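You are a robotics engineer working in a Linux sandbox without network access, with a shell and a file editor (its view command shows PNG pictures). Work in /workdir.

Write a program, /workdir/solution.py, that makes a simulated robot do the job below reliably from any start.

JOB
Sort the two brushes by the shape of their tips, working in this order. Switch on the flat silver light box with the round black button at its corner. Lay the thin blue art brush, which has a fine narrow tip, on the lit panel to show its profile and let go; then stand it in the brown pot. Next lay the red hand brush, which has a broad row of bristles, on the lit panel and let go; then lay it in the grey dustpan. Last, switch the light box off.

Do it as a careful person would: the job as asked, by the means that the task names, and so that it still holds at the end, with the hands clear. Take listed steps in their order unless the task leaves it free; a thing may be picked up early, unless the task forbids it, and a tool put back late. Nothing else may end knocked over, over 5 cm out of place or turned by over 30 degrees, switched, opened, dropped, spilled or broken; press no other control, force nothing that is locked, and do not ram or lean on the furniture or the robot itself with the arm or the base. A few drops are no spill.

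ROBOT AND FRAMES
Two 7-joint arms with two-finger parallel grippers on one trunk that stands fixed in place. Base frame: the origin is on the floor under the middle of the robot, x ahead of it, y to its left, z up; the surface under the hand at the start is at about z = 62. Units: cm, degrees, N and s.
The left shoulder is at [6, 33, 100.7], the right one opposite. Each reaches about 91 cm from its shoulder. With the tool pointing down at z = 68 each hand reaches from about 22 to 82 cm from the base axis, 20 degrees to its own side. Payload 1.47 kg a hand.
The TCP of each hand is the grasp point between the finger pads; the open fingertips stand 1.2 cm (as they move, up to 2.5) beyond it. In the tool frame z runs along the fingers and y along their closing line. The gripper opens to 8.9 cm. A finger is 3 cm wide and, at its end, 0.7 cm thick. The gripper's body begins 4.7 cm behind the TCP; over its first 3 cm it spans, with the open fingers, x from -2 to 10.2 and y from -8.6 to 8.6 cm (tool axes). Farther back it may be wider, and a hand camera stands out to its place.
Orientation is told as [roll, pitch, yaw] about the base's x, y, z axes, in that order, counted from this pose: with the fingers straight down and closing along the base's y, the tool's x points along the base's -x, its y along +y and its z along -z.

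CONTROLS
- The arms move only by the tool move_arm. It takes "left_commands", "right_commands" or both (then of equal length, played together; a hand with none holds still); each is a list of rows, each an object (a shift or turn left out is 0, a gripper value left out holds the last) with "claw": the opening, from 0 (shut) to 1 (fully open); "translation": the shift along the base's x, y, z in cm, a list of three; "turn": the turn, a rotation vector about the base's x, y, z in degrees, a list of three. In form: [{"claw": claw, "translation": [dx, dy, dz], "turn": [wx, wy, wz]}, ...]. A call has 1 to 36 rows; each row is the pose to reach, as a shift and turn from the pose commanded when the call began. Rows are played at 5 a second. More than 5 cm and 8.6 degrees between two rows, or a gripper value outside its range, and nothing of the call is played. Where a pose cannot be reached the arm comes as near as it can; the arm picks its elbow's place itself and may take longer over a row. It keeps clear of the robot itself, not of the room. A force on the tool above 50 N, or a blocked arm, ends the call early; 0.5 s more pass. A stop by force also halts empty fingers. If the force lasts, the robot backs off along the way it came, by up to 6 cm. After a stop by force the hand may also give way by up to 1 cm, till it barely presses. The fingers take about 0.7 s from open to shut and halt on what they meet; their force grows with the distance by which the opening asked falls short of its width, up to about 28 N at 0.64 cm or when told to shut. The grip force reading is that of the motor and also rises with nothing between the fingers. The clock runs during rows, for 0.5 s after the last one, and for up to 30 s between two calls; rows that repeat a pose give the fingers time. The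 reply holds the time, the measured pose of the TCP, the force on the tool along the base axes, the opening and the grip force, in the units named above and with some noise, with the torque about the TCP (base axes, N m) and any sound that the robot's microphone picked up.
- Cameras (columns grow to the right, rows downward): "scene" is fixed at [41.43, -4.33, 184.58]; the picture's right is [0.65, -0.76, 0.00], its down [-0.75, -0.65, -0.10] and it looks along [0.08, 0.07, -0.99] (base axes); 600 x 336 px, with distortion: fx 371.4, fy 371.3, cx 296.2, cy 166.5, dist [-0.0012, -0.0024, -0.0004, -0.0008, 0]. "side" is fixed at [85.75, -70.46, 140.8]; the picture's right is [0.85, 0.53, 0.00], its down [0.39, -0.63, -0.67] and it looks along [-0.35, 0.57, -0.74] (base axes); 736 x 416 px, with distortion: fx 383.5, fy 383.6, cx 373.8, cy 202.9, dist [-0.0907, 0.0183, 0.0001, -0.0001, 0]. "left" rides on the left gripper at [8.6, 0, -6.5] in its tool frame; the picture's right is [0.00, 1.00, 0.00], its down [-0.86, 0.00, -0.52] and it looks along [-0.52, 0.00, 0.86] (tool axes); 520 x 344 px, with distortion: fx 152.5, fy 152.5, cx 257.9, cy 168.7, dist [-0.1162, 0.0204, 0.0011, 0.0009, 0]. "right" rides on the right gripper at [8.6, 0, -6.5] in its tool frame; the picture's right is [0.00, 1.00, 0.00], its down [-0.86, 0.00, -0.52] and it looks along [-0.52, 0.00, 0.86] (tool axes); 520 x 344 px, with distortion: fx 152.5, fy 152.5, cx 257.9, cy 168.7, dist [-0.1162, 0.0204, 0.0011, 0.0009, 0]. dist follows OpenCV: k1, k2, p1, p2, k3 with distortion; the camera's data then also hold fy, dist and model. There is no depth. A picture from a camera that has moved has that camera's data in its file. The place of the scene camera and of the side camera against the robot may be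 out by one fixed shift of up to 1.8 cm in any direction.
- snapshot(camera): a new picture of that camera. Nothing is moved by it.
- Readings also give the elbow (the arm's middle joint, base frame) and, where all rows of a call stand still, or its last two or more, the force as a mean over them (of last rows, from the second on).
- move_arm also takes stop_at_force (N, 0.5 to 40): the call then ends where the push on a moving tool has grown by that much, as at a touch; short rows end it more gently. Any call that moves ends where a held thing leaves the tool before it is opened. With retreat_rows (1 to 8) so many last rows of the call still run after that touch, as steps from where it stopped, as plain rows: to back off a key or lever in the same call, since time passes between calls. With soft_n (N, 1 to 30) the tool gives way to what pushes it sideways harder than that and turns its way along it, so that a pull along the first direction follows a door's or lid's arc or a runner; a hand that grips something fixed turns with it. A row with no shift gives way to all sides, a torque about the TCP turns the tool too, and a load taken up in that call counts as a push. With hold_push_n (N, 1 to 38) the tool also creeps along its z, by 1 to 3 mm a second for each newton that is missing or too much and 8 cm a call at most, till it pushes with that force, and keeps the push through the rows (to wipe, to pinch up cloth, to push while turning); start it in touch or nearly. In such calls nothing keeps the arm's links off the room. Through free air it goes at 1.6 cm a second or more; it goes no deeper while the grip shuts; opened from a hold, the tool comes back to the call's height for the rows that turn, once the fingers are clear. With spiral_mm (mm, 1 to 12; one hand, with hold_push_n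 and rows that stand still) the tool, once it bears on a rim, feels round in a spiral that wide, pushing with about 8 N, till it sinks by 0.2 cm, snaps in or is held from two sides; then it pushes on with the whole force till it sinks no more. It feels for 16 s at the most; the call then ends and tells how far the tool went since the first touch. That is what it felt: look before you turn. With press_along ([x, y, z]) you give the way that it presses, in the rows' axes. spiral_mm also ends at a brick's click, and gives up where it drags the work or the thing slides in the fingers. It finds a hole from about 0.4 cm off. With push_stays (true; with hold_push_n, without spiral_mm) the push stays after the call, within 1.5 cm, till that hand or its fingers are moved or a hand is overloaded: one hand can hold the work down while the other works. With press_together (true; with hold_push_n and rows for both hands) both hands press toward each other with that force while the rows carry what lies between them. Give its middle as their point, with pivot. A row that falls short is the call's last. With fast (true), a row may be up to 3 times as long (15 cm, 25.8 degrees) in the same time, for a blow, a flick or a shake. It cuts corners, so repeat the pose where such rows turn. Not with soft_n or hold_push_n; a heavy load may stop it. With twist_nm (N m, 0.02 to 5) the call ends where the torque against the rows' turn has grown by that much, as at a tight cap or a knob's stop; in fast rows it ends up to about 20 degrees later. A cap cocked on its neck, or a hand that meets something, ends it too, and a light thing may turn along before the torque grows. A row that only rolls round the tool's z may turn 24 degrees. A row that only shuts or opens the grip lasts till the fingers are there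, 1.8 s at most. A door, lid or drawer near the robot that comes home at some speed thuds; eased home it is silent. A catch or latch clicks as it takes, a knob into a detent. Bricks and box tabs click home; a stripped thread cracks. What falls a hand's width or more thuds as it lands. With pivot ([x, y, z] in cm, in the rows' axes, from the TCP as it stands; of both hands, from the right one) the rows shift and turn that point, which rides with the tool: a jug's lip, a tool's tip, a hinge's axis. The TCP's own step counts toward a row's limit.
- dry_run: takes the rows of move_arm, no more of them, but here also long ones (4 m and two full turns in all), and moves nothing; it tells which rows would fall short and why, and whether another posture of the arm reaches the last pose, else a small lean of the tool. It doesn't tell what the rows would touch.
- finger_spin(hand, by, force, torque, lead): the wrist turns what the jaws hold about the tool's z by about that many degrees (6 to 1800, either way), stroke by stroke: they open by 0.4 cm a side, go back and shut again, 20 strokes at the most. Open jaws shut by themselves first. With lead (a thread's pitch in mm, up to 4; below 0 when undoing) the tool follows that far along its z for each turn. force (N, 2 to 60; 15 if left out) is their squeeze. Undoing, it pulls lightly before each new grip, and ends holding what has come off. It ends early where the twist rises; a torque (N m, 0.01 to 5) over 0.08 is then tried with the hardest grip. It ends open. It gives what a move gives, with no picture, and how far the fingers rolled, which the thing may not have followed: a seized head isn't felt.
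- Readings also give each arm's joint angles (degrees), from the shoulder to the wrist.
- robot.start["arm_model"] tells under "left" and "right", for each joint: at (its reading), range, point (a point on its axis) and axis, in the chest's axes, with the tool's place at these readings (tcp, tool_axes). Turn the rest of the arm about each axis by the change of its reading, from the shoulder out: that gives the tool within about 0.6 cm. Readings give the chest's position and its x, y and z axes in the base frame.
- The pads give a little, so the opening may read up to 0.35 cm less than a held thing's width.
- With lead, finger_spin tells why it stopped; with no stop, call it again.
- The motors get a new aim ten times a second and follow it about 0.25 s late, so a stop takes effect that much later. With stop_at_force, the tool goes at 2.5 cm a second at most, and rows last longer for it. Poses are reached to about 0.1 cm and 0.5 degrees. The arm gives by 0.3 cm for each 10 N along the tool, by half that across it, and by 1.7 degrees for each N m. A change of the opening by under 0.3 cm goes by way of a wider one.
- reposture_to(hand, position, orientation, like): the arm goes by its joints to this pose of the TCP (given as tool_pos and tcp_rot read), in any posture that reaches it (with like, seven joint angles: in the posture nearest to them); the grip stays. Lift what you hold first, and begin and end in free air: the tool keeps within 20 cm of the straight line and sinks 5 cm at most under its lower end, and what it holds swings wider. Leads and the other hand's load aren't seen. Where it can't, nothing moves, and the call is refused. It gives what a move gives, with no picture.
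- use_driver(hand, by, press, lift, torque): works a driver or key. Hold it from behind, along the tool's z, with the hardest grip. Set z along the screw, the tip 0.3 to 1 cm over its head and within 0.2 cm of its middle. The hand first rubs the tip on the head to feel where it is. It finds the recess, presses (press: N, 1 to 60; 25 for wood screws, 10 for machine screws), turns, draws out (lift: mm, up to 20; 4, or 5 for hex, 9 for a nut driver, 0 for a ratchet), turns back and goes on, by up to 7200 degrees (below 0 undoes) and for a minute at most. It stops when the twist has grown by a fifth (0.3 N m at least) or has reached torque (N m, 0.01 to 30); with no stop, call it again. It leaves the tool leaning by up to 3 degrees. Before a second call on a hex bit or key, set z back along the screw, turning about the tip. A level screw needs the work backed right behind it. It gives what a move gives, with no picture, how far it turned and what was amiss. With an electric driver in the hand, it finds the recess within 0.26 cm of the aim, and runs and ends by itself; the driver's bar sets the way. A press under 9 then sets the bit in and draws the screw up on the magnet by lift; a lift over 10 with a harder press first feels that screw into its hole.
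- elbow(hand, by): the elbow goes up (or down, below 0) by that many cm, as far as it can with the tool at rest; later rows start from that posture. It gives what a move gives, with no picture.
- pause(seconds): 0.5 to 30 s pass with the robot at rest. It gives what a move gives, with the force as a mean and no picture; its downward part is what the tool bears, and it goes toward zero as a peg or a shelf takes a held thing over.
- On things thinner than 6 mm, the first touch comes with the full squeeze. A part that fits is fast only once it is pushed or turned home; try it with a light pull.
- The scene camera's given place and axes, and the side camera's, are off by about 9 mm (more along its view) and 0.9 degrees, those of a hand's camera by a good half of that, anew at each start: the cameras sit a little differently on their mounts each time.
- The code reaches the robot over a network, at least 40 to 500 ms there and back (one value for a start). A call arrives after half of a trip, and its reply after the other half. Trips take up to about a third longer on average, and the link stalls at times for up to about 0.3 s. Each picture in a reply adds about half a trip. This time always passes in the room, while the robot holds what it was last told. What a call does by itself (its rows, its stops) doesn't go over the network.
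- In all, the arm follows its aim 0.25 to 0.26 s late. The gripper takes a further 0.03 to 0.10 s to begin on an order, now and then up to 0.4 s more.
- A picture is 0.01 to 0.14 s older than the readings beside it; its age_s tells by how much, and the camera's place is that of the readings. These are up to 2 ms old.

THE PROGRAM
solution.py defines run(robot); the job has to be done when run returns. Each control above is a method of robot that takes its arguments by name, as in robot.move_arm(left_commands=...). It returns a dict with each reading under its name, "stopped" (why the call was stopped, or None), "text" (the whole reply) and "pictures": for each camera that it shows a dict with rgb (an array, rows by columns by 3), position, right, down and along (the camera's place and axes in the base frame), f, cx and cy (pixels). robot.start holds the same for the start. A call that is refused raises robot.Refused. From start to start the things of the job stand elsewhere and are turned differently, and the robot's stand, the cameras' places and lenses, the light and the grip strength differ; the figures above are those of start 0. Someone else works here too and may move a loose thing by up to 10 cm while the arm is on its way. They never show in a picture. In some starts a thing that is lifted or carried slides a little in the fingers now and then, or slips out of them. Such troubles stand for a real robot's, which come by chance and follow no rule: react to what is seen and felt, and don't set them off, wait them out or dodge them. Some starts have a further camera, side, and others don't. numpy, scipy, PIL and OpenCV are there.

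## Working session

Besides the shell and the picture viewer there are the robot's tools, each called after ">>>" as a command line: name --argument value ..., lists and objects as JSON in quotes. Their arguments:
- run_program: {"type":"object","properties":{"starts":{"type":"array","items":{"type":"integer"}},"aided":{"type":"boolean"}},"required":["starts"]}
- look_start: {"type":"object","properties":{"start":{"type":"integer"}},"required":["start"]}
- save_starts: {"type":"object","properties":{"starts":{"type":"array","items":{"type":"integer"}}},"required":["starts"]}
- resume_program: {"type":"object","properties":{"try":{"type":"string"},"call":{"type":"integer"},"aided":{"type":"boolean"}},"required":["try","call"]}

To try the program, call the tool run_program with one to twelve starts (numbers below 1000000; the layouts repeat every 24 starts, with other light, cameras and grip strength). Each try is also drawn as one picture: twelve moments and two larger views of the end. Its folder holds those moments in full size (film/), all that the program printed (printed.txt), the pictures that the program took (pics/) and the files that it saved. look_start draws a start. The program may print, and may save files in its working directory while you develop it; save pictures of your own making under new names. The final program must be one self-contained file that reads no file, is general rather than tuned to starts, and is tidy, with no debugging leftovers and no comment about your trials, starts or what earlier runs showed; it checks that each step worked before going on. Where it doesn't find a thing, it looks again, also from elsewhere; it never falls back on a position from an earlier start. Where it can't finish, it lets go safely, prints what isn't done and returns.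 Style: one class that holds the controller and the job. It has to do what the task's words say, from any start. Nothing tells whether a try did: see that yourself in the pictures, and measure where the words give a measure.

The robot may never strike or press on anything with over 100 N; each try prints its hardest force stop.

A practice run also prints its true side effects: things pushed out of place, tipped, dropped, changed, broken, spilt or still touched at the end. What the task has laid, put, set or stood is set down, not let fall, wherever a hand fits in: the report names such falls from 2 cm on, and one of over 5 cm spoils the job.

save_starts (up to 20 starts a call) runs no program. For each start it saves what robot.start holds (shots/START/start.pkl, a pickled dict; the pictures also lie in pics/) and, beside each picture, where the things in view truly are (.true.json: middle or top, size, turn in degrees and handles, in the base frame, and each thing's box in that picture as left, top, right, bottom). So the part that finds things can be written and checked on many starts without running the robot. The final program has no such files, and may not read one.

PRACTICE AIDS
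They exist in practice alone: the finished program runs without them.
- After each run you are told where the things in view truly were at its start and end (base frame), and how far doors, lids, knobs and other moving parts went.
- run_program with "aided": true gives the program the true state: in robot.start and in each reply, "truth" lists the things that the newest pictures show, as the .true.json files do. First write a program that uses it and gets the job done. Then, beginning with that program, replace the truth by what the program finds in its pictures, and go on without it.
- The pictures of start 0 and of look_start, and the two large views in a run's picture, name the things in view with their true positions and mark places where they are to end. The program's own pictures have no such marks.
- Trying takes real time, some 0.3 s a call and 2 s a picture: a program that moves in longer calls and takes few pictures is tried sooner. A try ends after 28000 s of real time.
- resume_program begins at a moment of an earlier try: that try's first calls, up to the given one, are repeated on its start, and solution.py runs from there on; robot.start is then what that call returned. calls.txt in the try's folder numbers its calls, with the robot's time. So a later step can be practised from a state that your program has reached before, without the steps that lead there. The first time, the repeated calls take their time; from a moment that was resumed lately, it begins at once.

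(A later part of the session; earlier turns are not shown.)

```bash
cd /workdir; cat src/60_job.py
```

```text
    # ------------------------------------------------------------------ looking about

    def survey(self):
        """Find the light box, the desk, the lamp and the things to sort."""
        for turn in (0, 40, -80):
            for hand in HANDS if turn else ():
                self.shift(hand, self.pose(hand) + [0, 0, 0, turn, 0])
            pictures = {camera: self.snapshot(camera) for camera in CAMERAS}
            for hand in HANDS:
                self.calibrate(hand, [pictures[hand]])
            views = [self.make_view(camera, pictures[camera]) for camera in CAMERAS]
            if self.notice(views, "light box"):
                break
        else:
            raise RuntimeError("the light box was not found")
        self.things["desk"], self.doubt["desk"] = self.fit_desk(views), 0.0
        for name in MOVABLE:
            self.notice(views, name, any_form=False)
        for inward in (24, 8):
            for hand in HANDS:
                self.straighten(hand)
                self.travel(hand, self.rest_pose(hand, inward, 14))
            views = [self.look(camera) for camera in CAMERAS]
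            if self.find_lamp(views):
                break
        for name in MOVABLE:
            self.notice(views, name, least_share=0.97, any_form=False)
        for name in MOVABLE:
            self.locate(name)

    def overlook(self, place):
        """Pictures of a place on the desk from a free hand above it or, with no place, of the whole desk."""
        if place is None:
            for hand in HANDS:
                self.rest(hand)
            return [self.look(camera) for camera in CAMERAS]
        poses = np.array([[*(place[:2] - back * self.heading(yaw)[:2]), DESK_Z + height, yaw, tilt]
                          for back, height, tilt in ((4, 22, 0), (4, 27, 0), (12, 22, 20))
                          for yaw in range(0, 360, 30)])
        cost, pose, hand = min([(*self.easiest(hand, poses), hand) for hand in HANDS], key=lambda plan: plan[0])
        if cost > TOO_COSTLY:
            return []
        self.reach(hand, pose, FULL_OPENING)
        return [self.look(hand)]

    def search(self, name):
        """Find a thing anywhere on the desk: round its last place, from above, and part by part."""
        last = [self.things[name]] if name in self.things else []
        parts = self.to_base(self.things["desk"], self.grid([-16, 12], [-30, 0, 30], 0))
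        for place in [*last, None, *parts]:
            self.doubt[name] = np.inf
            if not self.notice(self.overlook(place), name):
                continue
            if self.doubt[name] < (2.0 if name == "light box" else 1.2):
                return
            self.doubt[name] = np.inf
            if self.notice(self.overlook(self.things[name]), name, 13):
                return
        raise RuntimeError(f"the {name} was not found")

    def locate(self, name, doubt=99.0):
        """Search for a thing, with empty hands, unless its place is known this well."""
        if self.doubt.get(name, np.inf) > doubt:
            self.lay_aside()
            self.search(name)

    def overlooked(self, name):
        """Whether a thing has been found again just where a close look missed it."""
        return self.near(self.things[name], self.missed, 1.5, 8)

    def glance(self, hand, name):
        """Take a picture from a hand at work on a thing, and note what stands round that."""
        view = self.look(hand)
        for other in MOVABLE:
            if other != name and other not in self.handled:
                self.notice([view], other, 12, 0.97, any_form=False)
        return view

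    def close_look(self, hand, name):
        """Find a thing afresh from a hand near it; returns the picture."""
        view = self.glance(hand, name)
        self.doubt[name] = np.inf
        if not self.notice([view], name, 13, 0.35 if name == "dustpan" else 0.45):
            self.missed = self.things[name]
            self.shunned[hand].append((self.pose(hand), 4))
            raise RuntimeError(f"the {name} is no longer where it was")
        return view

    def glow(self, view):
        """How bright the panel looks, beside the desk and in itself."""
        points = PANEL_MIDDLE + self.grid(np.linspace(-10, 10, 15), np.linspace(-16, 16, 21), 0)
        level, tone, seen = self.sample(view, self.to_base(self.things["light box"], points), "level", "tone", "seen")
        if seen.mean() < 0.1:
            raise RuntimeError("the panel is out of sight")
        return np.median((tone.mean(1) + level / 250)[seen > 0.9])

    def panel_has_moved(self, view):
        """Whether the picture shows the lit panel to be off its known place."""
        shifts = self.grid(np.arange(-10, 11), np.arange(-10, 11), 0, [-15, 0, 15])
        poses = self.compose(self.things["light box"], shifts + [PANEL_MIDDLE[0], 0, 0, 0])
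        score, share = self.agreement(view, self.shapes["lit panel"][-1], poses)
        fit = score / np.maximum(share, 0.4)
        return fit.max() > fit[np.abs(shifts).max(1) <= 2].max() + 0.15

    def between_fingers(self, hand, name):
        """Whether a brush still lies where the open fingers have come down."""
        if self.overlooked(name):
            return True
        expected, view = self.things[name], self.look(hand)
        least_score, *_, parts = self.shapes[self.form[name]]
        poses = self.compose(expected, self.grid([-1, 0, 1], np.linspace(-0.8, 0.8, 9), 0, np.linspace(-3, 3, 5)))
        score, share = self.agreement(view, parts, poses)
        there = (score > (least_score - 0.07) * share).any()
        if there and name == "art brush":
            poses, fits = self.art_brush_fits(view, poses[score.argmax()])
            there = any(self.near(pose, expected, 1.5, 10) for pose in poses[fits > fits.max() - 0.05])
        if not there:
            self.missed = expected
        return there

    def lies_within(self, name, target):
        """Whether a brush, as last seen, lies on the panel or in the dustpan."""
        brush, place = self.things[name], self.things[target]
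        local = np.append(self.to_local(place, brush[:3]), brush[3] - place[3])
        if target == "dustpan":
            return np.abs(self.pan_offsets(local)).max() < 7
        return self.panel_margin(name, local) > -0.5

    def out_of_balance(self, hand):
        """Whether the wrist feels the hand brush to be held far from where it should be."""
        across = self.heading(self.pose(hand)[3] - self.grasp[3] + 90)
        lever = 100 * across @ self.readings[hand + "_torque"] / HAND_WEIGHT
        return abs(HAND_BALANCE - lever - self.grasp[0]) > 4.5

    # ------------------------------------------------------------------ the job

    def switch(self, on):
        """Press the button with shut fingers, and see that the panel changes as wanted."""
        def presses():
            button = self.to_base(self.things["light box"], BUTTON)
            return self.backed_off(self.grid(*button, np.arange(0, 360, 15), 0), self.finger_reach(0))

        if self.shining == on:
            return
        self.locate("light box")
        plans = []
        for hand in HANDS:
            cost = self.pose_cost(hand, presses(), 0, ["light box"]) + self.detour(hand, self.pose(hand), presses())
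            cost += 0.01 * np.abs(self.wrap(presses()[:, 3] - self.things["light box"][3] - 40))
            plans.append((cost.min(), hand, cost.argmin()))
        _, hand, best = min(plans)
        self.reach(hand, self.backed_off(presses()[best], HOVER + 6), 0)
        view = self.glance(hand, "light box")
        expected = self.to_base(self.things["light box"], BUTTON)
        button = self.match(view, "button", expected, 5.0)
        if not button or button[1] < 0.6:
            self.doubt["light box"] = np.inf
            raise RuntimeError("the button was not found")
        self.things["light box"][:2] += button[0][:2] - expected[:2]
        before, press = self.glow(view), presses()[best]
        self.shift(hand, self.backed_off(press, 3))
        self.creep(hand, self.backed_off(press, -0.7), 5.0)
        self.withdraw(hand, self.backed_off(press, HOVER + 6))
        change = self.glow(self.look(hand)) - before
        if abs(change) > 0.2:
            self.shining, self.half_glow = change > 0, before + change / 2
        if self.shining != on:
            raise RuntimeError("the light box did not switch")

    def approach(self, name, target):
        """Bring a hand above a brush in a way that suits the target; returns the hand, its grasp and its skew."""
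        for slack in (1.5, 2.0, 3.0, 3.0):
            cost, hand, grasp, skew = self.plan_grasp(name, target)
            if name == "art brush" and self.hindered(target, cost):
                self.make_room()
                cost, hand, grasp, skew = self.plan_grasp(name, target)
            if cost > 2 * TOO_COSTLY:
                self.doubt[name] = np.inf
                raise RuntimeError(f"no way to take the {name}")
            form, planned = self.form[name], self.taking_pose(name, grasp, skew)
            self.reach(hand, self.backed_off(planned, HOVER), self.jaws(name, skew))
            self.close_look(hand, name)
            if self.form[name] == form and self.near(self.taking_pose(name, grasp, skew), planned, slack, 8):
                return hand, grasp, skew
        raise RuntimeError(f"the {name} was not seen to lie still")

    def grip(self, name, target):
        """Shut the fingers on a brush where it lies; tells whether they were in line with it."""
        hand, grasp, skew = self.approach(name, target)
        pose = self.taking_pose(name, grasp, skew)
        self.shunned[hand].append((self.pose(hand), 1.5))  # till it has worked
        self.shift(hand, self.backed_off(pose, HOVER - 3))
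        self.creep(hand, pose - [0, 0, 0.3 * (name == "art brush" and not skew), 0, 0], 2.5)
        if self.pose(hand)[2] > pose[2] + 0.6 or not self.between_fingers(hand, name):
            self.doubt[name] = np.inf
            raise RuntimeError(f"the {name} is not between the fingers")
        self.set_jaws(hand, 0, 2)
        self.holder, self.held, self.grasp = hand, name, grasp
        self.handled.add(name)
        if self.empty():
            self.release()
            self.doubt[name] = np.inf
            raise RuntimeError(f"the fingers have missed the {name}")
        self.shunned[hand].pop()
        return not skew

    def pick(self, name, target):
        """Take a brush up; one that lies badly for the target is first laid anew, or turned where it lies."""
        self.locate(name)
        self.locate("hand brush")
        self.locate(target, 2.0)
        if self.form[name] == "standing brush":
            raise RuntimeError(f"the {name} stands in the pot before its time")
        if target == HOME[name] and self.lies_badly(name):
            self.lay(name, "light box")
        if not self.grip(name, target):
            self.release()
            self.grip(name, target)
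        hand, pose = self.holder, self.pose(self.holder)
        self.withdraw(hand, pose + [0, 0, 4, 0, 0])
        if name == "hand brush" and self.out_of_balance(hand):
            self.set_down(pose)
            self.release()
            self.doubt[name] = np.inf
            raise RuntimeError(f"the {name} was taken by its end")

    def bring(self, name, target):
        """Carry a brush to just above the target; returns the tool pose at which to set it down."""
        if self.held not in (None, name):
            self.make_room()
        self.locate(target)
        if not self.held:
            self.pick(name, target)
        hand = self.holder
        for _ in range(4):
            cost, pose = self.plan_ending(target)
            if cost > 2 * TOO_COSTLY:
                if target == HOME[name]:
                    self.doubt[target] = np.inf
                raise RuntimeError(f"no way to bring the {name} to the {target}")
            planned = self.things[target]
            outlook = hover = pose + [0, 0, POT_HEIGHT + 3 if target == "pot" else 8, 0, 0]
            if target == "pot":  # from straight above, it is out of the camera's sight
                steps = [(-back, aside, 0, 0, hover[4] - less)
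                         for back, less in ((12, 0), (7, 15), (2, 30)) for aside in (0, -7, 7)]
                outlook = self.easiest(hand, self.compose(hover, steps))[1]
            self.reach(hand, outlook)
            if target != HOME[name] or self.form[name] != name:  # a brush that has rolled over blinds the camera
                return pose
            if not self.overlooked(target):
                self.close_look(hand, target)
            if self.near(self.things[target], planned, 1.5, 5):
                change = np.append(self.things[target][:3] - planned[:3], [0, 0])
                self.shift(hand, hover + change - [0, 0, 1, 0, 0])
                return pose + change
        raise RuntimeError(f"the {target} was not seen to stand still")

    def set_down(self, pose):
        """Lower the held brush until it is borne; returns how far above the given pose that was."""
        hand = self.holder
        if not self.creep(hand, pose - [0, 0, 0.6, 0, 0], 2.0):
            self.creep(hand, pose - [0, 0, 1.8, 0, 0], 2.0)
        elif self.pose(hand)[2] > pose[2] + 0.8:
            self.creep(hand, pose, 4.0)  # levels a brush that hangs askew
        return self.pose(hand)[2] - pose[2]

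    def release(self):
        hand = self.holder
        self.set_jaws(hand, self.jaws(self.let_go()), 3)
        self.withdraw(hand, self.backed_off(self.pose(hand), HOVER))

    def make_room(self):
        """Lay the hand brush on the desk a little way off the art brush, so that the fingers can get at that."""
        pose = self.bring("hand brush", "desk")
        hand = self.holder
        self.set_down(pose)
        self.release()
        self.close_look(hand, "hand brush")

    def start_afresh(self, target):
        """After a bad fit at the target, lay the brush back on the panel so as to take it anew."""
        hand, name = self.holder, self.held
        self.withdraw(hand)
        self.shunned[hand].append((self.pose(hand), 1.5))
        self.lay(name, "light box")
        self.doubt[target] = np.inf
        raise RuntimeError(f"the {name} did not go into the {target}")

    def lay(self, name, target):
        """Lay a brush on the panel or in the dustpan, let go, and see that it lies there; returns the picture."""
        pose = self.bring(name, target)
        hand = self.holder
        if self.set_down(pose) > 2.0 and target == "dustpan":
            self.start_afresh(target)
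        self.release()
        view = self.close_look(hand, name)
        if target == "dustpan":
            self.notice([view], target, 12)
        elif self.panel_has_moved(view):
            self.search(target)
        if not self.lies_within(name, target):
            raise RuntimeError(f"the {name} does not lie well within the {target}")
        return view

    def show(self, name):
        """Lay a brush on the lit panel. A brush that slips can fall on the button, so check the light too."""
        self.switch(True)
        if self.glow(self.lay(name, "light box")) < self.half_glow:
            self.shining = False
            raise RuntimeError("the light has gone out")

    def stand(self, name, target):
        """Stand the art brush in the pot, tip up, let go, and see that it stands there."""
        if not self.held:
            self.locate(name)
            if self.form[name] == "standing brush":
                return
        pose = self.bring(name, target)
        hand = self.holder
        if self.set_down(pose) > 5.0:
            self.start_afresh(target)
        pot = self.spot(self.look(hand), target, target, 6, 0.5)
        if not pot or not self.near(pot[0], self.things[target], 3.2):
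            raise RuntimeError(f"the {name} has come down beside the {target}")
        self.release()
        self.close_look(hand, name)
        if self.form[name] != "standing brush":
            raise RuntimeError(f"the {name} does not stand in the {target}")

    def lay_aside(self):
        """Put a brush that is still held down on the panel."""
        if self.held:
            self.lay(self.held, "light box")

    def put_down(self):
        """Lower a brush that is still held onto whatever lies under the hand, and let go."""
        if self.held:
            pose = self.pose(self.holder)
            self.creep(self.holder, [*pose[:2], DESK_Z + self.grasp[2] - 1, *pose[3:]], 2.0)
            self.release()

    def persist(self, step, *arguments):
        """Try a step several times, from clear poses; tells whether it came off."""
        for _ in range(10):
            try:
                for hand in HANDS:
                    self.withdraw(hand)
                step(*arguments)
                return True
            except (RuntimeError, ValueError, self.robot.Refused) as trouble:
                print("Setback:", trouble)
        return False

    def run(self):
        """Do the steps in their order; whatever comes of them, end with empty hands at rest."""
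        steps = [("find the things", self.survey),
                 ("switch the light box on", self.switch, True),
                 ("lay the art brush on the lit panel", self.show, "art brush"),
                 ("stand the art brush in the pot", self.stand, "art brush", "pot"),
                 ("lay the hand brush on the lit panel", self.show, "hand brush"),
                 ("lay the hand brush in the dustpan", self.lay, "hand brush", "dustpan"),
                 ("switch the light box off", self.switch, False)]
        while steps and self.persist(*steps[0][1:]):
            steps.pop(0)
        if "desk" in self.things:
            if not self.persist(self.lay_aside):
                self.persist(self.put_down)
            if len(steps) > 1 and self.shining and self.persist(*steps[-1][1:]):
                steps.pop()
            for hand in HANDS:
                self.persist(self.rest, hand)
        print("Not done: " + "; ".join(step[0] for step in steps) if steps else "The job is done.")


def run(robot):
    BrushSorter(robot).run()
```

```bash
cd /workdir; cat src/20_arm.py src/50_move.py; diff -r bak/src_1900 src
```

```text
    # ------------------------------------------------------------------ model of the arms

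    def arm_model(self, hand):
        """An arm's joints and tool in the base frame, at the model's own joint angles."""
        model = self.robot.start["arm_model"][hand]
        chest = np.array(self.readings["chest position"])
        turn = np.array(self.readings["chest axes"])
        axes = np.array(model["axis"]) @ turn
        return {"at": np.array(model["at"]), "range": np.array(model["range"]),
                "points": np.array(model["point"]) @ turn + chest,
                "axes": axes / np.linalg.norm(axes, axis=1, keepdims=True),
                "tcp": np.array(model["tcp"]) @ turn + chest,
                "tool": (np.array(model["tool_axes"]) @ turn).T}

    def joints(self, hand):
        return np.array(self.readings[hand + "_joint angles"])

    def opening(self, hand):
        return self.readings[hand + "_width"]

    def measured(self, hand):
        """The TCP's place and axes."""
        turn = Rotation.from_euler("xyz", self.readings[hand + "_tcp_rot"], degrees=True)
        return np.array(self.readings[hand + "_tool_pos"]), turn.as_matrix() @ TOOL_DOWN

    def pose(self, hand):
        _, pitch, yaw = self.readings[hand + "_tcp_rot"]
        pose = np.array([*self.readings[hand + "_tool_pos"], yaw, -pitch])
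        return self.wound(hand, pose, self.joints(hand)[6])

    def azimuth(self, hand, pose):
        offset = pose[..., :2] - self.arms[hand]["points"][1, :2]
        return np.degrees(np.arctan2(offset[..., 1], offset[..., 0]))

    def wound(self, hand, pose, wrist=0.0):
        """Poses with yaw counted as the last joint winds, so that a steady turn keeps off its stops."""
        pose = np.array(pose, float)
        middle = self.azimuth(hand, pose) + SIDE[hand] * (wrist + 180)
        pose[..., 3] = middle + self.wrap(pose[..., 3] - middle)
        return pose

    def chain(self, hand, joints):
        """TCP, tool axes, and each joint's point and axis, for rows of joint angles."""
        arm = self.arms[hand]
        turn = np.tile(np.eye(3), (len(joints), 1, 1))
        shift = np.zeros((len(joints), 3))
        points, axes = [], []
        for point, axis, angle in zip(arm["points"], arm["axes"], np.radians(joints - arm["at"]).T):
            points.append(turn @ point + shift)
            axes.append(turn @ axis)
            cross = np.cross(np.eye(3), axis)
            angle = angle[:, None, None]
            turn = turn @ (np.eye(3) + np.sin(angle) * cross + (1 - np.cos(angle)) * (cross @ cross))
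            shift = points[-1] - turn @ point
        return turn @ arm["tcp"] + shift, turn @ arm["tool"], np.stack(points, 1), np.stack(axes, 1)

    def follow(self, hand, joints, paths, swivel=1.0):
        """Joint angles and misses along tool paths [path, step, 5], by least joint motion.

        That is how the arm itself moves; with swivel 0 the third joint is held still.
        """
        joints = np.tile(joints, (len(paths), 1)) if joints.ndim == 1 else joints
        ease = np.array([1, 1, swivel, 1, 1, 1, 1])
        trail, misses = [], []
        for goal in paths.transpose(1, 0, 2):
            goal_axes = self.tool_axes(goal)
            for _ in range(2):
                tcp, tool, points, axes = self.chain(hand, joints)
                twist = np.cross(tool, goal_axes, axis=1).sum(2) / 2
                error = np.hstack([goal[:, :3] - tcp, 30 * twist])
                rates = np.concatenate([np.cross(axes, tcp[:, None] - points), 30 * axes], 2) * ease[:, None]
                normal = rates.transpose(0, 2, 1) @ rates + np.eye(6)
                step = np.degrees(rates @ np.linalg.solve(normal, error[..., None]))[..., 0] * ease
                joints = joints + step / np.maximum(1, np.abs(step).max(1, keepdims=True) / 25)
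            trail.append(joints)
            misses.append(np.linalg.norm(error, axis=1))
        return np.stack(trail, 1), np.stack(misses, 1)

    def posture(self, hand, poses):
        """Joint angles and misses for rows of tool poses, with the elbow straight above the arm."""
        azimuth = self.azimuth(hand, poses)
        joints = np.tile([0.0, 25, 0, 105, 0, 50, 0], (len(poses), 1))
        joints[:, 0] = -SIDE[hand] * azimuth
        joints[:, 6] = self.wrap(SIDE[hand] * (poses[:, 3] - azimuth) - 180)
        trail, misses = self.follow(hand, joints, np.repeat(poses[:, None], 4, 1), swivel=0.0)
        return trail[:, -1], misses[:, -1]

    @staticmethod
    def finger_reach(opening):
        """How far the fingertips stand beyond the TCP."""
        return np.sqrt(5.5 ** 2 - (opening / 2 - 0.9) ** 2) - 3.0

    def hand_balls(self, opening):
        """Balls [x, y, z, radius] that fill the gripper and its camera, in the tool frame."""
        tip, inner = self.finger_reach(opening), opening / 2
        finger = [(x, inner + 0.4, tip - 0.6, 0.55) for x in (-1, 0, 1)]
        finger += [(x, inner + 0.6, tip - back, 0.75) for x in (-0.8, 0.8) for back in (1.6, 2.7)]
        finger += [(x, inner + 1.1, tip - 4.1, 1.1) for x in (-0.6, 0.6)]
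        finger += [(0, inner + 2.5, tip - 6.1, 1.4), (0, 0.77 * inner + 4.1, -0.5 * inner - 4.7, 1.3)]
        half = finger + [(x, y, -5.8, 1.45) for x in (-1, 1) for y in (1.2, 3.6)] + [(0, 2.4, -10.0, 3.8)]
        body = [(0, 0, -15, 4.6), (-5, 0, -12, 3.6), (0, 0, -20, 5.0),
                (5, 0, -13, 2.0), (7, 0, -10.5, 1.8), (8.6, 0, -7.3, 2.6)]
        return np.array(half + [(x, -y, z, r) for x, y, z, r in half] + body)

    def arm_balls(self, hand, joints, carried):
        """Balls [row, ball, 4] that fill the arm's links, followed by those riding on the tool."""
        tcp, tool, points, axes = self.chain(hand, joints)
        links = points[:, LINK_BALLS[:, 0].astype(int)] + SIDE[hand] * LINK_BALLS[:, 2:] @ axes[:, 2:]
        riding = tcp[:, None] + carried[:, :3] @ tool.transpose(0, 2, 1)
        middles, radii = np.concatenate([links, riding], 1), np.append(LINK_BALLS[:, 1], carried[:, 3])
        return np.dstack([middles, np.broadcast_to(radii, middles.shape[:2])])

    def thing_balls(self, name):
        """Balls that fill a brush, in its own frame."""
        balls = []
        for block in self.solids[self.form.get(name, name)][1]:
            middle, half = np.array(block[:3]), np.array(block[3:6])
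            radius = half.min()
            spans = [np.linspace(-h, h, 1 + int(np.ceil(h))) for h in half - radius]
            balls.append(self.grid(*spans, radius) + [*middle, 0])
        return np.vstack(balls)

    def carried_balls(self, hand):
        """What the hand holds and the gripper itself, in the tool frame."""
        balls = self.hand_balls(self.opening(hand))
        if hand != self.holder:
            return balls
        load = self.thing_balls(self.held)
        load[:, :3] = (load[:, :3] - self.grasp[:3]) @ self.tool_axes(self.grasp)
        return np.vstack([load, balls])

    def present_balls(self, hand):
        return self.arm_balls(hand, self.joints(hand)[None], self.carried_balls(hand))[0]

    # ------------------------------------------------------------------ moving

    def send(self, hand, poses, opening=None, **options):
        """Play tool poses as the rows of one call; returns why it was stopped, or None."""
        tcp, tool = self.aim[hand]
        turns = Rotation.from_matrix(self.tool_axes(poses) @ tool.T).as_rotvec(degrees=True)
        steps = np.hstack([poses[:, :3] - tcp, turns])
        lead = int(np.linalg.norm(turns[0]) / 8)  # rows that undo a roll which a stop has left
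        steps = np.vstack([np.linspace(0, steps[0], lead + 2)[1:], steps[1:]])
        rows = [{"translation": step[:3].tolist(), "turn": step[3:].tolist()} for step in steps]
        if opening is not None:
            rows = [dict(row, claw=opening / FULL_OPENING) for row in rows]
        self.readings.update(self.robot.move_arm(**{hand + "_commands": rows}, **options))
        self.aim[hand] = poses[-1, :3], self.tool_axes(poses[-1])
        tcp, tool = self.measured(hand)
        astray = np.linalg.norm(tcp - self.aim[hand][0]) > 0.8 or np.abs(tool - self.aim[hand][1]).max() > 0.04
        if self.readings["stopped"] or astray:
            self.aim[hand] = tcp, tool
        self.check_hold()
        return self.readings["stopped"]

    def glide(self, hand, corners, opening=None):
        """Move through free air along tool poses, starting and stopping gently."""
        corners = np.vstack([self.pose(hand), corners])
        stride = 2.5 if hand == self.holder else 4.0
        rows = self.pace(corners, stride)[-1]
        calls = int(np.ceil(rows / 21))
        speed = np.array([0.25, 0.5, 0.75] + [1] * int(np.ceil(max(rows / calls - 3, 0))) + [0.75, 0.5, 0.25, 0])
        for call in range(calls):
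            poses = self.along(corners, (call + np.cumsum(speed) / speed.sum()) / calls, stride)
            if self.send(hand, poses, opening):
                raise RuntimeError(f"the {hand} arm was stopped on its way")
            if not self.near(self.pose(hand), poses[-1], 1.0, 8):
                raise RuntimeError(f"the {hand} arm fell short")

    def shift(self, hand, goal):
        """Glide straight to a nearby tool pose."""
        self.glide(hand, [self.wound(hand, goal, self.joints(hand)[6])])

    def creep(self, hand, goal, force):
        """Move straight to a tool pose, slowing toward its end; tells whether a touch ended the move."""
        start, goal = self.pose(hand), self.wound(hand, goal, self.joints(hand)[6])
        self.way_back.setdefault(hand, start)
        length = max(np.linalg.norm((goal - start)[:3]), 0.1)
        left = np.concatenate([np.arange(length - 0.3, 1.6, -max(0.5, length / 26)), np.arange(1.4, -0.1, -0.2)])
        poses = goal + (start - goal) * (left[left < length] / length)[:, None]
        return bool(self.send(hand, poses, stop_at_force=force))

    def withdraw(self, hand, goal=None):
        """Take a hand straight up from its work, the way it came or to a given pose."""
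        came_from = self.way_back.pop(hand, None)
        goal = came_from if goal is None else goal
        if goal is not None:
            self.shift(hand, goal)

    def set_jaws(self, hand, opening, rows=1):
        """Open or shut the fingers with the tool at rest; more rows make it slower."""
        openings = np.linspace(self.opening(hand), opening, rows + 1)[1:]
        commands = [{"claw": float(np.clip(value / FULL_OPENING, 0, 1))} for value in openings]
        self.readings.update(self.robot.move_arm(**{hand + "_commands": commands}))

    def empty(self):
        """Whether the fingers that should hold a brush have shut on nothing."""
        return self.opening(self.holder) < 0.3 * WIDTH["art brush"]

    def check_hold(self):
        if self.held and self.empty():
            name = self.let_go()
            self.doubt[name] = np.inf
            raise RuntimeError(f"the {name} is not in the fingers")

    def let_go(self):
        """Note that the held brush now lies where the hand had it; returns its name."""
        name, pose = self.held, self.held_pose(self.pose(self.holder), self.grasp)
        pose[2] = self.ground(pose[:3])
        self.things[name], self.doubt[name] = pose, 3.0
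        self.holder = self.held = self.grasp = None
        return name

    def flipped(self, hand):
        return self.joints(hand)[5] < FLIPPED

    def straighten(self, hand):
        """Bring an elbow that has swung out to a side back above the arm, and a flipped wrist back."""
        if abs(self.joints(hand)[2]) <= 30 and not self.flipped(hand):
            return
        for goal in (self.pose(hand), self.pose(hand) + [0, 0, 10, 0, 0], self.rest_pose(hand)):
            like = self.posture(hand, goal[None])[0][0]
            cost = self.awkwardness(hand, np.linspace(self.joints(hand), like, 15), 0, self.carried_balls(hand))
            if abs(like[6]) < 168 and cost.max() < max(TOO_COSTLY, cost[0] + 2):
                with suppress(self.robot.Refused):
                    self.readings.update(self.robot.reposture_to(
                        hand=hand, position=goal[:3].tolist(), orientation=[0.0, -goal[4], self.wrap(goal[3])],
                        like=like.tolist()))
                    self.aim[hand] = self.measured(hand)
                    return
            if not self.flipped(hand):
                return

    def travel(self, hand, goal, opening=None):
        if self.flipped(hand):
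            self.straighten(hand)
        if 15 < abs(self.joints(hand)[2]) < 75:  # a leaning elbow would swing out farther on the way
            with suppress(self.robot.Refused):
                self.readings.update(self.robot.elbow(hand=hand, by=10))
        self.glide(hand, self.route(hand, goal), opening)

    def rest(self, hand):
        goal = self.rest_pose(hand)
        if np.abs(self.pose(hand) - self.wound(hand, goal)).max() > 2:
            self.travel(hand, goal, None if hand == self.holder else FULL_OPENING)
            if hand != self.holder:
                self.straighten(hand)

    def reach(self, hand, goal, opening=None):
        """Send a hand to a pose, with the other one out of its way."""
        self.rest(HANDS[hand == "left"])
        self.travel(hand, goal, opening)

diff -r bak/src_1900/10_head.py src/10_head.py
70c70
< WIDTH = {"art brush": 0.9, "hand brush": 3.6, "brush on its back": 3.6, **dict.fromkeys(ON_SIDE, 6.0)}
---
> WIDTH = {"art brush": 0.9, "hand brush": 3.6, "brush on its back": 3.6, **dict.fromkeys(ON_SIDE, 1.65)}
72c72,73
<                **dict.fromkeys(ON_SIDE, [0.7, 2.5])}  # of the fingers above a brush's support, the best first
---
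>                **dict.fromkeys(ON_SIDE, [2.6])}  # of the fingers above a brush's support, the best first
> BLOCK_ASIDE = 2.2  # on its side, the hand brush is pinched by its block, which stands proud of the bristles
102a104
>         self.half_glow = None  # between the panel's look when dark and when lit
diff -r bak/src_1900/30_vision.py src/30_vision.py
138c138
<             "bristly": ramp(cv2.blur(np.maximum(olive, streak * (1 - red)), (5, 5)), 0.05, 0.45),
---
>             "bristly": ramp(cv2.blur(np.maximum(olive * (1 - white), streak * (1 - red)), (5, 5)), 0.05, 0.45),
diff -r bak/src_1900/40_plan.py src/40_plan.py
71,72c71,73
<         grasps = np.column_stack([along, 0 * along, 0 * along, flip, tilt])
<         grasps[:, 2] = height + FINGER_CORNER * np.abs(np.sin(np.radians(tilt)))
---
>         aside = np.full_like(along, BLOCK_ASIDE * ON_SIDE.get(form, 0))
>         height = height + FINGER_CORNER * np.abs(np.sin(np.radians(tilt)))
>         grasps = np.column_stack([along, aside, height, flip, tilt])
diff -r bak/src_1900/50_move.py src/50_move.py
64c64
<         return self.opening(self.holder) < 0.3 * WIDTH[self.form[self.held]]
---
>         return self.opening(self.holder) < 0.3 * WIDTH["art brush"]
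diff -r bak/src_1900/60_job.py src/60_job.py
166c166
<             self.shining = change > 0
---
>             self.shining, self.half_glow = change > 0, before + change / 2
282,283c282,284
<         name = self.held
<         self.withdraw(self.holder)
---
>         hand, name = self.holder, self.held
>         self.withdraw(hand)
>         self.shunned[hand].append((self.pose(hand), 1.5))
289c290
<         """Lay a brush on the panel or in the dustpan, let go, and see that it lies there."""
---
>         """Lay a brush on the panel or in the dustpan, let go, and see that it lies there; returns the picture."""
301a303,310
>         return view
> 
>     def show(self, name):
>         """Lay a brush on the lit panel. A brush that slips can fall on the button, so check the light too."""
>         self.switch(True)
>         if self.glow(self.lay(name, "light box")) < self.half_glow:
>             self.shining = False
>             raise RuntimeError("the light has gone out")
349c358
<                  ("lay the art brush on the lit panel", self.lay, "art brush", "light box"),
---
>                  ("lay the art brush on the lit panel", self.show, "art brush"),
351c360
<                  ("lay the hand brush on the lit panel", self.lay, "hand brush", "light box"),
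---
>                  ("lay the hand brush on the lit panel", self.show, "hand brush"),
```

```bash
cd /workdir; cat dev.py hooks.py debug_tail.py t39.py sb.sh ed.py; grep -n "WIDTH\|jaws\|grasp" fz.py
```

```text
import pickle,sys
A,H,L,P,D='art brush','hand brush','light box','pot','dustpan'
C={}
if sys.argv[1:]==['hooks']: exec(open('hooks.py').read())
out=[]
for s,c in C.items():
    st=pickle.load(open(f'shots/{s}/start.pkl','rb')); out.append((list(st['left_tool_pos'])+list(st['right_tool_pos']),c))
print('\nDEV =',out)
print("SLIPS =", [(A,P,2,10,30)] if sys.argv[1:]==['slips'] else [(H,L,1,3,12),(H,D,1,4,20)] if sys.argv[1:]==['slips2'] else [])
print("CROWD =", sys.argv[1:]==["crowd"])
C={37:{('force',A,L):(-35,(-45,45)),('drop',H,L):(0.9,-35)},
   38:{('drop',H,L):(0.5,35)},
   40:{('drop',H,D):(0.3,-35)}}


# ---- development wrapper
import time as _time, traceback as _tb
np.set_printoptions(precision=1, suppress=True, linewidth=200)
_NAMES = {"art brush": "art brush", "hand brush": "hand brush", "pot": "brush water pot", "dustpan": "dustpan", "light box": "light box"}
class _Spy:
    def __init__(s, robot):
        s._r = robot; s.start = robot.start; s.Refused = robot.Refused; s.n = 0; s._t = 0; s.T = {}; s.note(robot.start)
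    def note(s, rep):
        t = rep.get("truth") or []
        s.fresh = {x["name"] for x in t}
        for x in t: s.T[x["name"]] = x
    def __getattr__(s, k):
        f = getattr(s._r, k)
        def g(**a):
            s.n += 1
            try: rep = f(**a)
            except s.Refused as e:
                print(f"#{s.n} {k} REFUSED {str(e)[:200]}"); raise
            if k == "snapshot":
                s.note(rep); print(f"#{s.n} snap {a['camera']}")
            else:
                h = a.get("hand") or ("left" if "left_commands" in a else "right")
                heard = [l for l in rep["text"].splitlines() if "heard" in l]
                if k == "move_arm" and not rep["stopped"] and rep["time_s"] - getattr(s, "_t", 0) < 0.2 * len(a[h + "_commands"]): print("EARLY", len(a[h + "_commands"]), [l for l in rep["text"].splitlines() if "reach" in l or "row" in l])
                s._t = rep["time_s"]
                print(f"#{s.n} {k[:4]} {h[0]} t{rep['time_s']:.0f} p{rep[h+'_tool_pos']} r{rep[h+'_tcp_rot']} F{rep[h+'_ft_force']} w{rep[h+'_width']} q{np.round(rep[h+'_joint angles']).astype(int).tolist()}", (rep["stopped"] or "")[:110], *heard)
            return rep
        return g
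def _wrap(name, show):
    f = getattr(BrushSorter, name)
    def g(self, *a, **k):
        t = _time.process_time(); r = f(self, *a, **k); show(self, a, r, _time.process_time() - t); return r
    setattr(BrushSorter, name, g)
def _noticed(self, a, r, t):
    n = a[1]; T = self.robot.T.get(_NAMES[n]); txt = ""
    if r and T and T.get("centre") and _NAMES[n] in self.robot.fresh:
        p = self.things[n]; txt = f"err {np.array(p[:2]) - T['centre'][:2]} {self.wrap(p[3] - T['yaw'] - 90 * (n == 'light box')) * (n != 'pot'):.0f} tilt {T.get('tilt')}"
    print(f"   {n}: {r} {self.things.get(n)} {self.form.get(n) if self.form.get(n) != n else ''} d{self.doubt.get(n, 99):.1f} sc {self._sc} {txt}"); self._sc = []
def _matched(self, a, r, t):
    if a[1] != "button": self._sc.append((round(r[1], 2), round(r[2], 2)) if r else 0)
BrushSorter._sc = []
_wrap("match", _matched); _wrap("notice", _noticed)
for _n in ("plan_grasp", "plan_ending", "find_lamp", "glow", "between_fingers", "panel_has_moved", "out_of_balance", "set_down", "hindered"):
    _wrap(_n, lambda self, a, r, t, n=_n: print(f"   {n} {[x for x in a if isinstance(x, str)]} -> {r} {self.things.get('lamp') if n == 'find_lamp' else ''} ({t:.1f}s)"))
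import copy as _copy, pickle as _pickle, sys as _sys
_LOG = []
def _looked(self, a, r, t):
    _LOG.append(_copy.deepcopy(dict(call=self.robot.n, camera=a[0], why=[_sys._getframe(k).f_code.co_name for k in (3, 4)],
        readings={k: v for k, v in self.readings.items() if k not in ("pictures", "truth", "arm_model")},
        truth={k: v for k, v in self.robot.T.items() if k in self.robot.fresh},
        state={k: getattr(self, k) for k in ("things", "doubt", "form", "holder", "held", "grasp", "camera_shift", "wood", "solids", "handled")})))
    T = self.robot.T.get(self.held)
    if T and self.held in self.robot.fresh and T.get("centre"):
        tcp, tool = self.measured(self.holder); mid = (np.array([0, 0, 0.5 if self.held == "art brush" else 3.9]) - self.grasp[:3]) @ self.tool_axes(self.grasp)
        print(f"   in hand: off {(np.array(T['centre']) - tcp) @ tool - mid} tilt {T.get('tilt')}")
_wrap("snapshot", _looked)
def _hooks(B, cfg):
    print("DEV", cfg)
    plan, grasps, reach, skews = B.plan_grasp, B.grasps, B.reach, dict(SKEWS)
    def plan_grasp(name, target, *more):
        want = cfg.get(("force", name, target)) if name not in B.handled or target != "light box" and not cfg.get(("once", name)) else None
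        if not want: return plan(name, target, *more)
        SKEWS[name] = want[1]
        def g(n):
            G, d = grasps(n); return G, d + 6 * (G[:, 4] != want[0])
        B.grasps = g
        try: r = plan(name, target)
        finally: B.grasps = grasps; SKEWS.update(skews)
        return (0, *r[1:])
    def reach2(hand, goal, opening=None):
        f = _sys._getframe(1)
        key = ("drop", B.held, f.f_locals.get("target")) if f.f_code.co_name == "bring" else None
        if key in cfg:
            share, roll = cfg.pop(key); B.rest(HANDS[hand == "left"])
            corners = np.vstack([B.pose(hand), B.route(hand, goal)]); k = int(share * 4)
            B.glide(hand, np.vstack([corners[1:k + 1], corners[k] + (share * 4 - k) * (corners[k + 1] - corners[k])]))
            t = B.heading(B.pose(hand)[3]) * roll; n = int(abs(roll) // 8) + 1
            B.robot.move_arm(**{hand + "_commands": [{"turn": (t * (i + 1) / n).tolist()} for i in range(n)]})
            B.robot.move_arm(**{hand + "_commands": [{"claw": 0.9}] * 3})
            B.readings.update(B.robot.move_arm(**{hand + "_commands": [{"turn": (-t * (i + 1) / n).tolist(), "claw": 0} for i in range(n)] + [{"turn": (-t).tolist()}] * 5}))
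            B.check_hold()
        reach(hand, goal, opening)
    B.plan_grasp, B.reach = plan_grasp, reach2
    if any(k[0] == "force" for k in cfg): B.lies_badly = lambda name: False
def _slips(B, name, target, count, low, high):
    rng = np.random.default_rng(); S = dict(left=count, rows=None)
    send, pick = B.send, B.pick
    def pick2(n, t):
        S["rows"] = None; pick(n, t)
        if (n, t) == (name, target) and S["left"]: S["rows"] = int(rng.integers(low, high))
    def send2(hand, poses, opening=None, **o):
        if S["rows"] is None or B.held != name or hand != B.holder: return send(hand, poses, opening, **o)
        k = S["rows"]
        if k >= len(poses) and not o:
            S["rows"] -= len(poses); return send(hand, poses, opening, **o)
        if o: S["rows"] = None; return send(hand, poses, opening, **o)
        S["rows"] = None; S["left"] -= 1
        P = np.vstack([poses, poses[-1:], poses[-1:]])[:k + 3]; tcp, tool = B.aim[hand]
        turns = Rotation.from_matrix(B.tool_axes(P) @ tool.T).as_rotvec(degrees=True)
        rows = [{"translation": (p[:3] - tcp).tolist(), "turn": t.tolist()} for p, t in zip(P, turns)]
        for r in rows[k:]: r["claw"] = (WIDTH[B.form[name]] + 1.2) / FULL_OPENING
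        B.readings.update(B.robot.move_arm(**{hand + "_commands": rows + rows[-1:] * 2}))
        B.aim[hand] = P[-1, :3], B.tool_axes(P[-1]); B.set_jaws(hand, 0)
        print("SLIP at", P[k], "edge", (DESK_HALF + B.to_local(B.things["desk"], P[k, :3])[:2])[0].round(1), "pot", B.things["pot"][:2], "w", B.opening(hand))
        B.check_hold(); raise RuntimeError("caught again")
    B.send, B.pick = send2, pick2
def _crowd(B):
    lay, places = B.lay, B.places; S = dict(done=False); rng = np.random.default_rng()
    def lay2(name, target):
        if not S["done"]:
            S["done"] = True; B.search("art brush"); A, H = B.things["art brush"], B.things["hand brush"]
            P = B.compose(A, B.grid(np.arange(-14, 15, 1.), np.arange(-8, 8.1, 0.5), 0, np.arange(0, 360, 10)))
            P = P[np.abs(B.wrap(P[:, 3] - H[3])) < 50]
            def gap(xs, half):
                l = B.to_local(A, B.to_base(P[:, None], B.grid(xs, 0, 0))); return np.hypot(np.maximum(np.abs(l[..., 0]) - half, 0), l[..., 1]).min(1)
            head, handle = np.arange(0, 13.1, 1.), np.arange(-13, -1, 1.)
            ok = (gap(head, 11.3) > 3.4) & ((gap(head, 2) < 4.5) | (gap(handle, 4) < 3))
            ok &= B.on_desk(B.to_base(P[:, None], [[-4, 0, 0], [14, 0, 0]]), -3.5).all(1) & (B.lying_cost("hand brush", P, ("hand brush", "art brush")) < 0.7)
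            if ok.any():
                P = P[ok][rng.integers(ok.sum())][None]; print("CROWD", A, P[0], B.to_local(A, P[0, :3]))
                B.places = lambda n, t: (P, np.zeros(1)) if t == "desk" else places(n, t)
                try: B.make_room()
                finally: B.places = places
                B.handled.discard("hand brush"); print("CROWDED gap", B.brush_gap(B.things["hand brush"]).round(1))
                B.doubt["art brush"] = np.inf
        lay(name, target)
    B.lay = lay2
def run(robot):
    B = BrushSorter(_Spy(robot))
    if CROWD: _crowd(B)
    for a in SLIPS: _slips(B, *a)
    for key, cfg in DEV:
        if np.abs(np.array(robot.start["left_tool_pos"] + robot.start["right_tool_pos"]) - key).max() < 0.5: _hooks(B, cfg)
    try: B.run()
    except Exception: _tb.print_exc()
    _pickle.dump(dict(log=_LOG, start={k: v for k, v in robot.start.items() if k != "pictures"}), open("record.pkl", "wb"))
    print("\n".join(["."] * 3 + [" " * 2600]))
import re,glob,sys
for f in sorted(glob.glob('runs/*/printed.txt')):
    if f<'runs/'+sys.argv[1]: continue
    L=open(f).read().splitlines(); form=None; plan=None; tr=''
    for i,l in enumerate(L):
        m=re.match(r'   hand brush: True (\[.*?\]) (.*?) ?d[\d.]+ sc .*?(err.*)?$',l)
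        if m: form=m.group(2).strip(); pose=m.group(1); tr=m.group(3)
        if l.startswith("   plan_grasp ['hand brush'"): plan=re.search(r"'(left|right)', array\((.*?)\)",l)
        if "between_fingers" in l and 'hand brush' in l and 'True' in l and form and (form=="brush on its back")==(len(sys.argv)>2):
            mv=[x for x in L[i+1:i+5] if x.startswith('#')][:2]
            g=[re.search(r'p(\[.*?\]) .*F(\[.*?\]) w([\d.]+)',x) for x in mv]
            pre=[x for x in L[i-3:i] if ' move ' in x][-1]; p0=eval(re.search(r'p(\[.*?\])',pre).group(1))
            if all(g): print(f.split('/')[1][:3],f.split('start')[1].split('/')[0],mv[0].split()[0],form[13:],re.sub(' +',' ',pose),re.sub('[ ,]+',' ',plan.group(2)),(tr or '').replace('err ',''),'| dz %.1f'%(eval(g[0].group(1))[2]-p0[2]),g[0].group(2),g[0].group(3),'>',g[1].group(3),'TOUCH' if 'stopped' in pre else '')
for d in runs/$1_*; do echo "${d#runs/}: $(awk '/^#/{n=$1} /Setback|Not done|job is done|Trace/{print n" "$0}' $d/printed.txt | sed 's/Setback: //' | uniq -c -f1 | tr -s ' ' | cut -c1-110 | tr '\n' ';')"; done
def sub(p,a,b,n=1):
    p='/workdir/src/'+p; s=open(p).read(); assert a in s,(p,a); open(p,'w').write(s.replace(a,b) if n==0 else s.replace(a,b,n))
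def between(p,a,b,new):
    p='/workdir/src/'+p; s=open(p).read(); i=s.index(a); j=s.index(b,i) if b else len(s); open(p,'w').write(s[:i]+new+s[j:])
93:    def set_jaws(B,h,opening,rows=1):
100:                    B.inhand=n; opening=M.WIDTH[B.TF[n]]
```

```bash
cd /workdir; bash sb.sh 047; python3 t39.py 047 | cut -c1-200
```

```text
047_start19:  1 #52 the art brush is not between the fingers; 1 #64 the art brush is not in the fingers; 1 #124 the hand brush is not in the fingers; 4 #130 the hand brush is not between the fingers; 1 #182 The job is done.;
047_start20:  2 #66 the hand brush is not in the fingers; 1 #115 The job is done.;
047_start21:  1 #44 the art brush is not between the fingers; 2 #91 the hand brush is not in the fingers; 1 #121 the hand brush is not between the fingers; 1 #145 the light box did not switch; 1 #152 The job is done.;
047_start22:  1 #67 the hand brush is not in the fingers; 2 #81 the hand brush is not between the fingers; 1 #133 the hand brush is not in the fingers; 1 #166 The job is done.;
047_start28:  2 #60 the hand brush is not in the fingers; 2 #93 the hand brush is not between the fingers; 2 #113 the hand brush is not in the fingers; 1 #148 The job is done.;
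047_start32:  1 #61 the hand brush is not in the fingers; 1 #69 the hand brush is not between the fingers; 1 #96 the hand brush is not in the fingers; 1 #122 The job is done.;
047_start33:  1 #57 the hand brush is not in the fingers; 1 #64 the hand brush is not between the fingers; 1 #93 the hand brush is not in the fingers; 4 #101 the hand brush is not between the fingers; 1 #149 the hand brush does not lie well within the dustpan; 1 #172 The job is done.;
047_start4:  2 #62 the hand brush is not in the fingers; 2 #80 the hand brush is not between the fingers; 1 #120 the hand brush is not in the fingers; 1 #143 The job is done.;
047_start43:  1 #23 the art brush is not between the fingers; 1 #81 caught again; 1 #87 the hand brush does not lie well within the light box; 1 #110 the hand brush is not in the fingers; 1 #140 The job is done.;
047_start46:  1 #62 the hand brush is not in the fingers; 1 #90 the hand brush is not between the fingers; 1 #109 the hand brush is not in the fingers; 1 #132 the light box did not switch; 1 #142 The job is done.;
047_start5:  2 #61 the hand brush is not in the fingers; 3 #79 the hand brush is not between the fingers; 1 #129 the hand brush is not in the fingers; 1 #155 The job is done.;
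047_start9:  1 #57 the hand brush is not in the fingers; 2 #64 the hand brush is not between the fingers; 1 #103 the fingers have missed the hand brush; 1 #113 the hand brush is not between the fingers; 5 #128 the hand brush was not seen to lie still; 1 #182 the light box did not switch; 1 #191 Not done: lay the hand brush on the lit panel; lay the hand brush in the dustpan;
047 19 #164 left [ 66.1 -23.6 62. 304.9] [ 5.9 2.2 5.4 0. 15. ] [-0.9 -0.9] 1 tilt 88 | dz 0.3 [0.1, 0.0, 4.4] 1.71 > 1.64 TOUCH
047 22 #108 left [ 52.2 -1.5 62. 323.1] [ 3.4 2.2 5.4 0. 25. ] [-1.4 -0.4] 1 tilt 75 | dz 0.4 [-0.3, -0.4, 7.1] 2.0 > 1.7 TOUCH
047 22 #129 left [72. 3.6 64.2 88.4] [ 2.8 2.2 5.3 180. -42. ] [1.  0.2] -1 tilt 90 | dz 0.0 [-1.3, -0.8, 1.8] 1.68 > 1.65 
047 28 #69 right [ 55.2 3.3 62. 258. ] [ 5.1 -2.2 5.4 0. -15. ] [ 0.9 -0.1] 0 tilt 90 | dz 0.0 [0.8, -0.3, 0.5] 1.61 > 1.61 
047 28 #81 right [ 75.9 1.4 64.2 240. ] [ 5.1 -2.2 5.4 0. -15. ] [ 0.6 -0.6] -0 tilt 90 | dz 0.1 [-0.4, -1.2, 3.1] 1.62 > 1.62 
047 28 #112 right [ 76.8 -12.6 64.2 211.6] [ 5.7 -2.2 5.4 0. -30. ] [ 0.3 -0.9] -0 tilt 90 | dz 0.2 [-1.3, 0.2, 3.6] 1.63 > 0.01 
047 28 #122 right [ 76.4 -12.4 64.2 212.9] [ 5.7 -2.2 5.4 0. -30. ] [ 0.2 -0.9] -0 tilt 90 | dz 0.1 [0.6, 0.4, 2.4] 1.63 > 0.0 
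047 28 #131 right [ 75.9 -11.6 64.2 221.6] [ 5.7 -2.2 5.4 0. -30. ] [ 0.4 -0.8] 1 tilt 90 | dz 0.1 [-0.9, 0.0, 2.6] 1.61 > 1.61 
047 4 #71 left [ 61.7 -0.4 64.2 270.4] [ 5.7 2.2 5.4 0. -30. ] [-1. -0.] 0 tilt 90 | dz 0.1 [0.4, -0.3, 2.4] 1.61 > 0.0 
047 4 #105 left [ 61.8 -0.6 64.2 269.9] [ 6.2 2.2 5.3 0. -42. ] [-0.9 -0.1] 1 tilt 90 | dz 0.1 [-0.4, -0.4, 3.1] 1.6 > 1.6 
047 4 #117 left [ 76. 2.2 64.2 240.4] [ 5.7 2.2 5.4 0. -30. ] [-1.1  0.3] 0 tilt 90 | dz 0.2 [0.5, -0.6, 2.9] 1.67 > 1.61 
047 4 #129 left [ 65.8 -33.6 62. 160.6] [4.5 2.2 5.1 0. 0. ] [-0.1  1.1] 2 tilt 90 | dz 0.2 [-0.1, 0.2, 2.8] 1.6 > 1.6 TOUCH
047 5 #71 left [ 48.6 -7.5 62. 106.4] [ 3.9 2.2 5.4 0. 15. ] [ 1.5 -0.5] -1 tilt 90 | dz 0.1 [-1.1, -0.4, 2.8] 1.68 > 1.62 
047 5 #110 left [ 53.5 -0.6 62. 102. ] [ 3.3 2.2 5.4 180. -30. ] [1.  0.6] -0 tilt 99 | dz 0.1 [-3.2, -0.1, 4.5] 1.72 > 1.61 
047 5 #126 left [67.2 5.6 64.2 89.2] [ 3.9 2.2 5.4 0. 15. ] [ 1.2 -0.7] -1 tilt 90 | dz 0.1 [-1.5, 0.5, 2.9] 1.68 > 1.68 
047 5 #140 left [ 70.5 -36.1 62. 49.4] [ 4.5 2.2 5.1 180. 0. ] [ 0.9 -0.9] 0 tilt 90 | dz 0.2 [-2.2, 0.0, 4.2] 1.68 > 1.62 TOUCH
047 9 #101 left [ 47.7 6.1 64.2 317.2] [ 3.9 2.2 5.4 0. 15. ] [-1.3 -0.9] -2 tilt 73 | dz 0.2 [-0.3, 0.6, 2.3] 0.01 > 4.02 
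```

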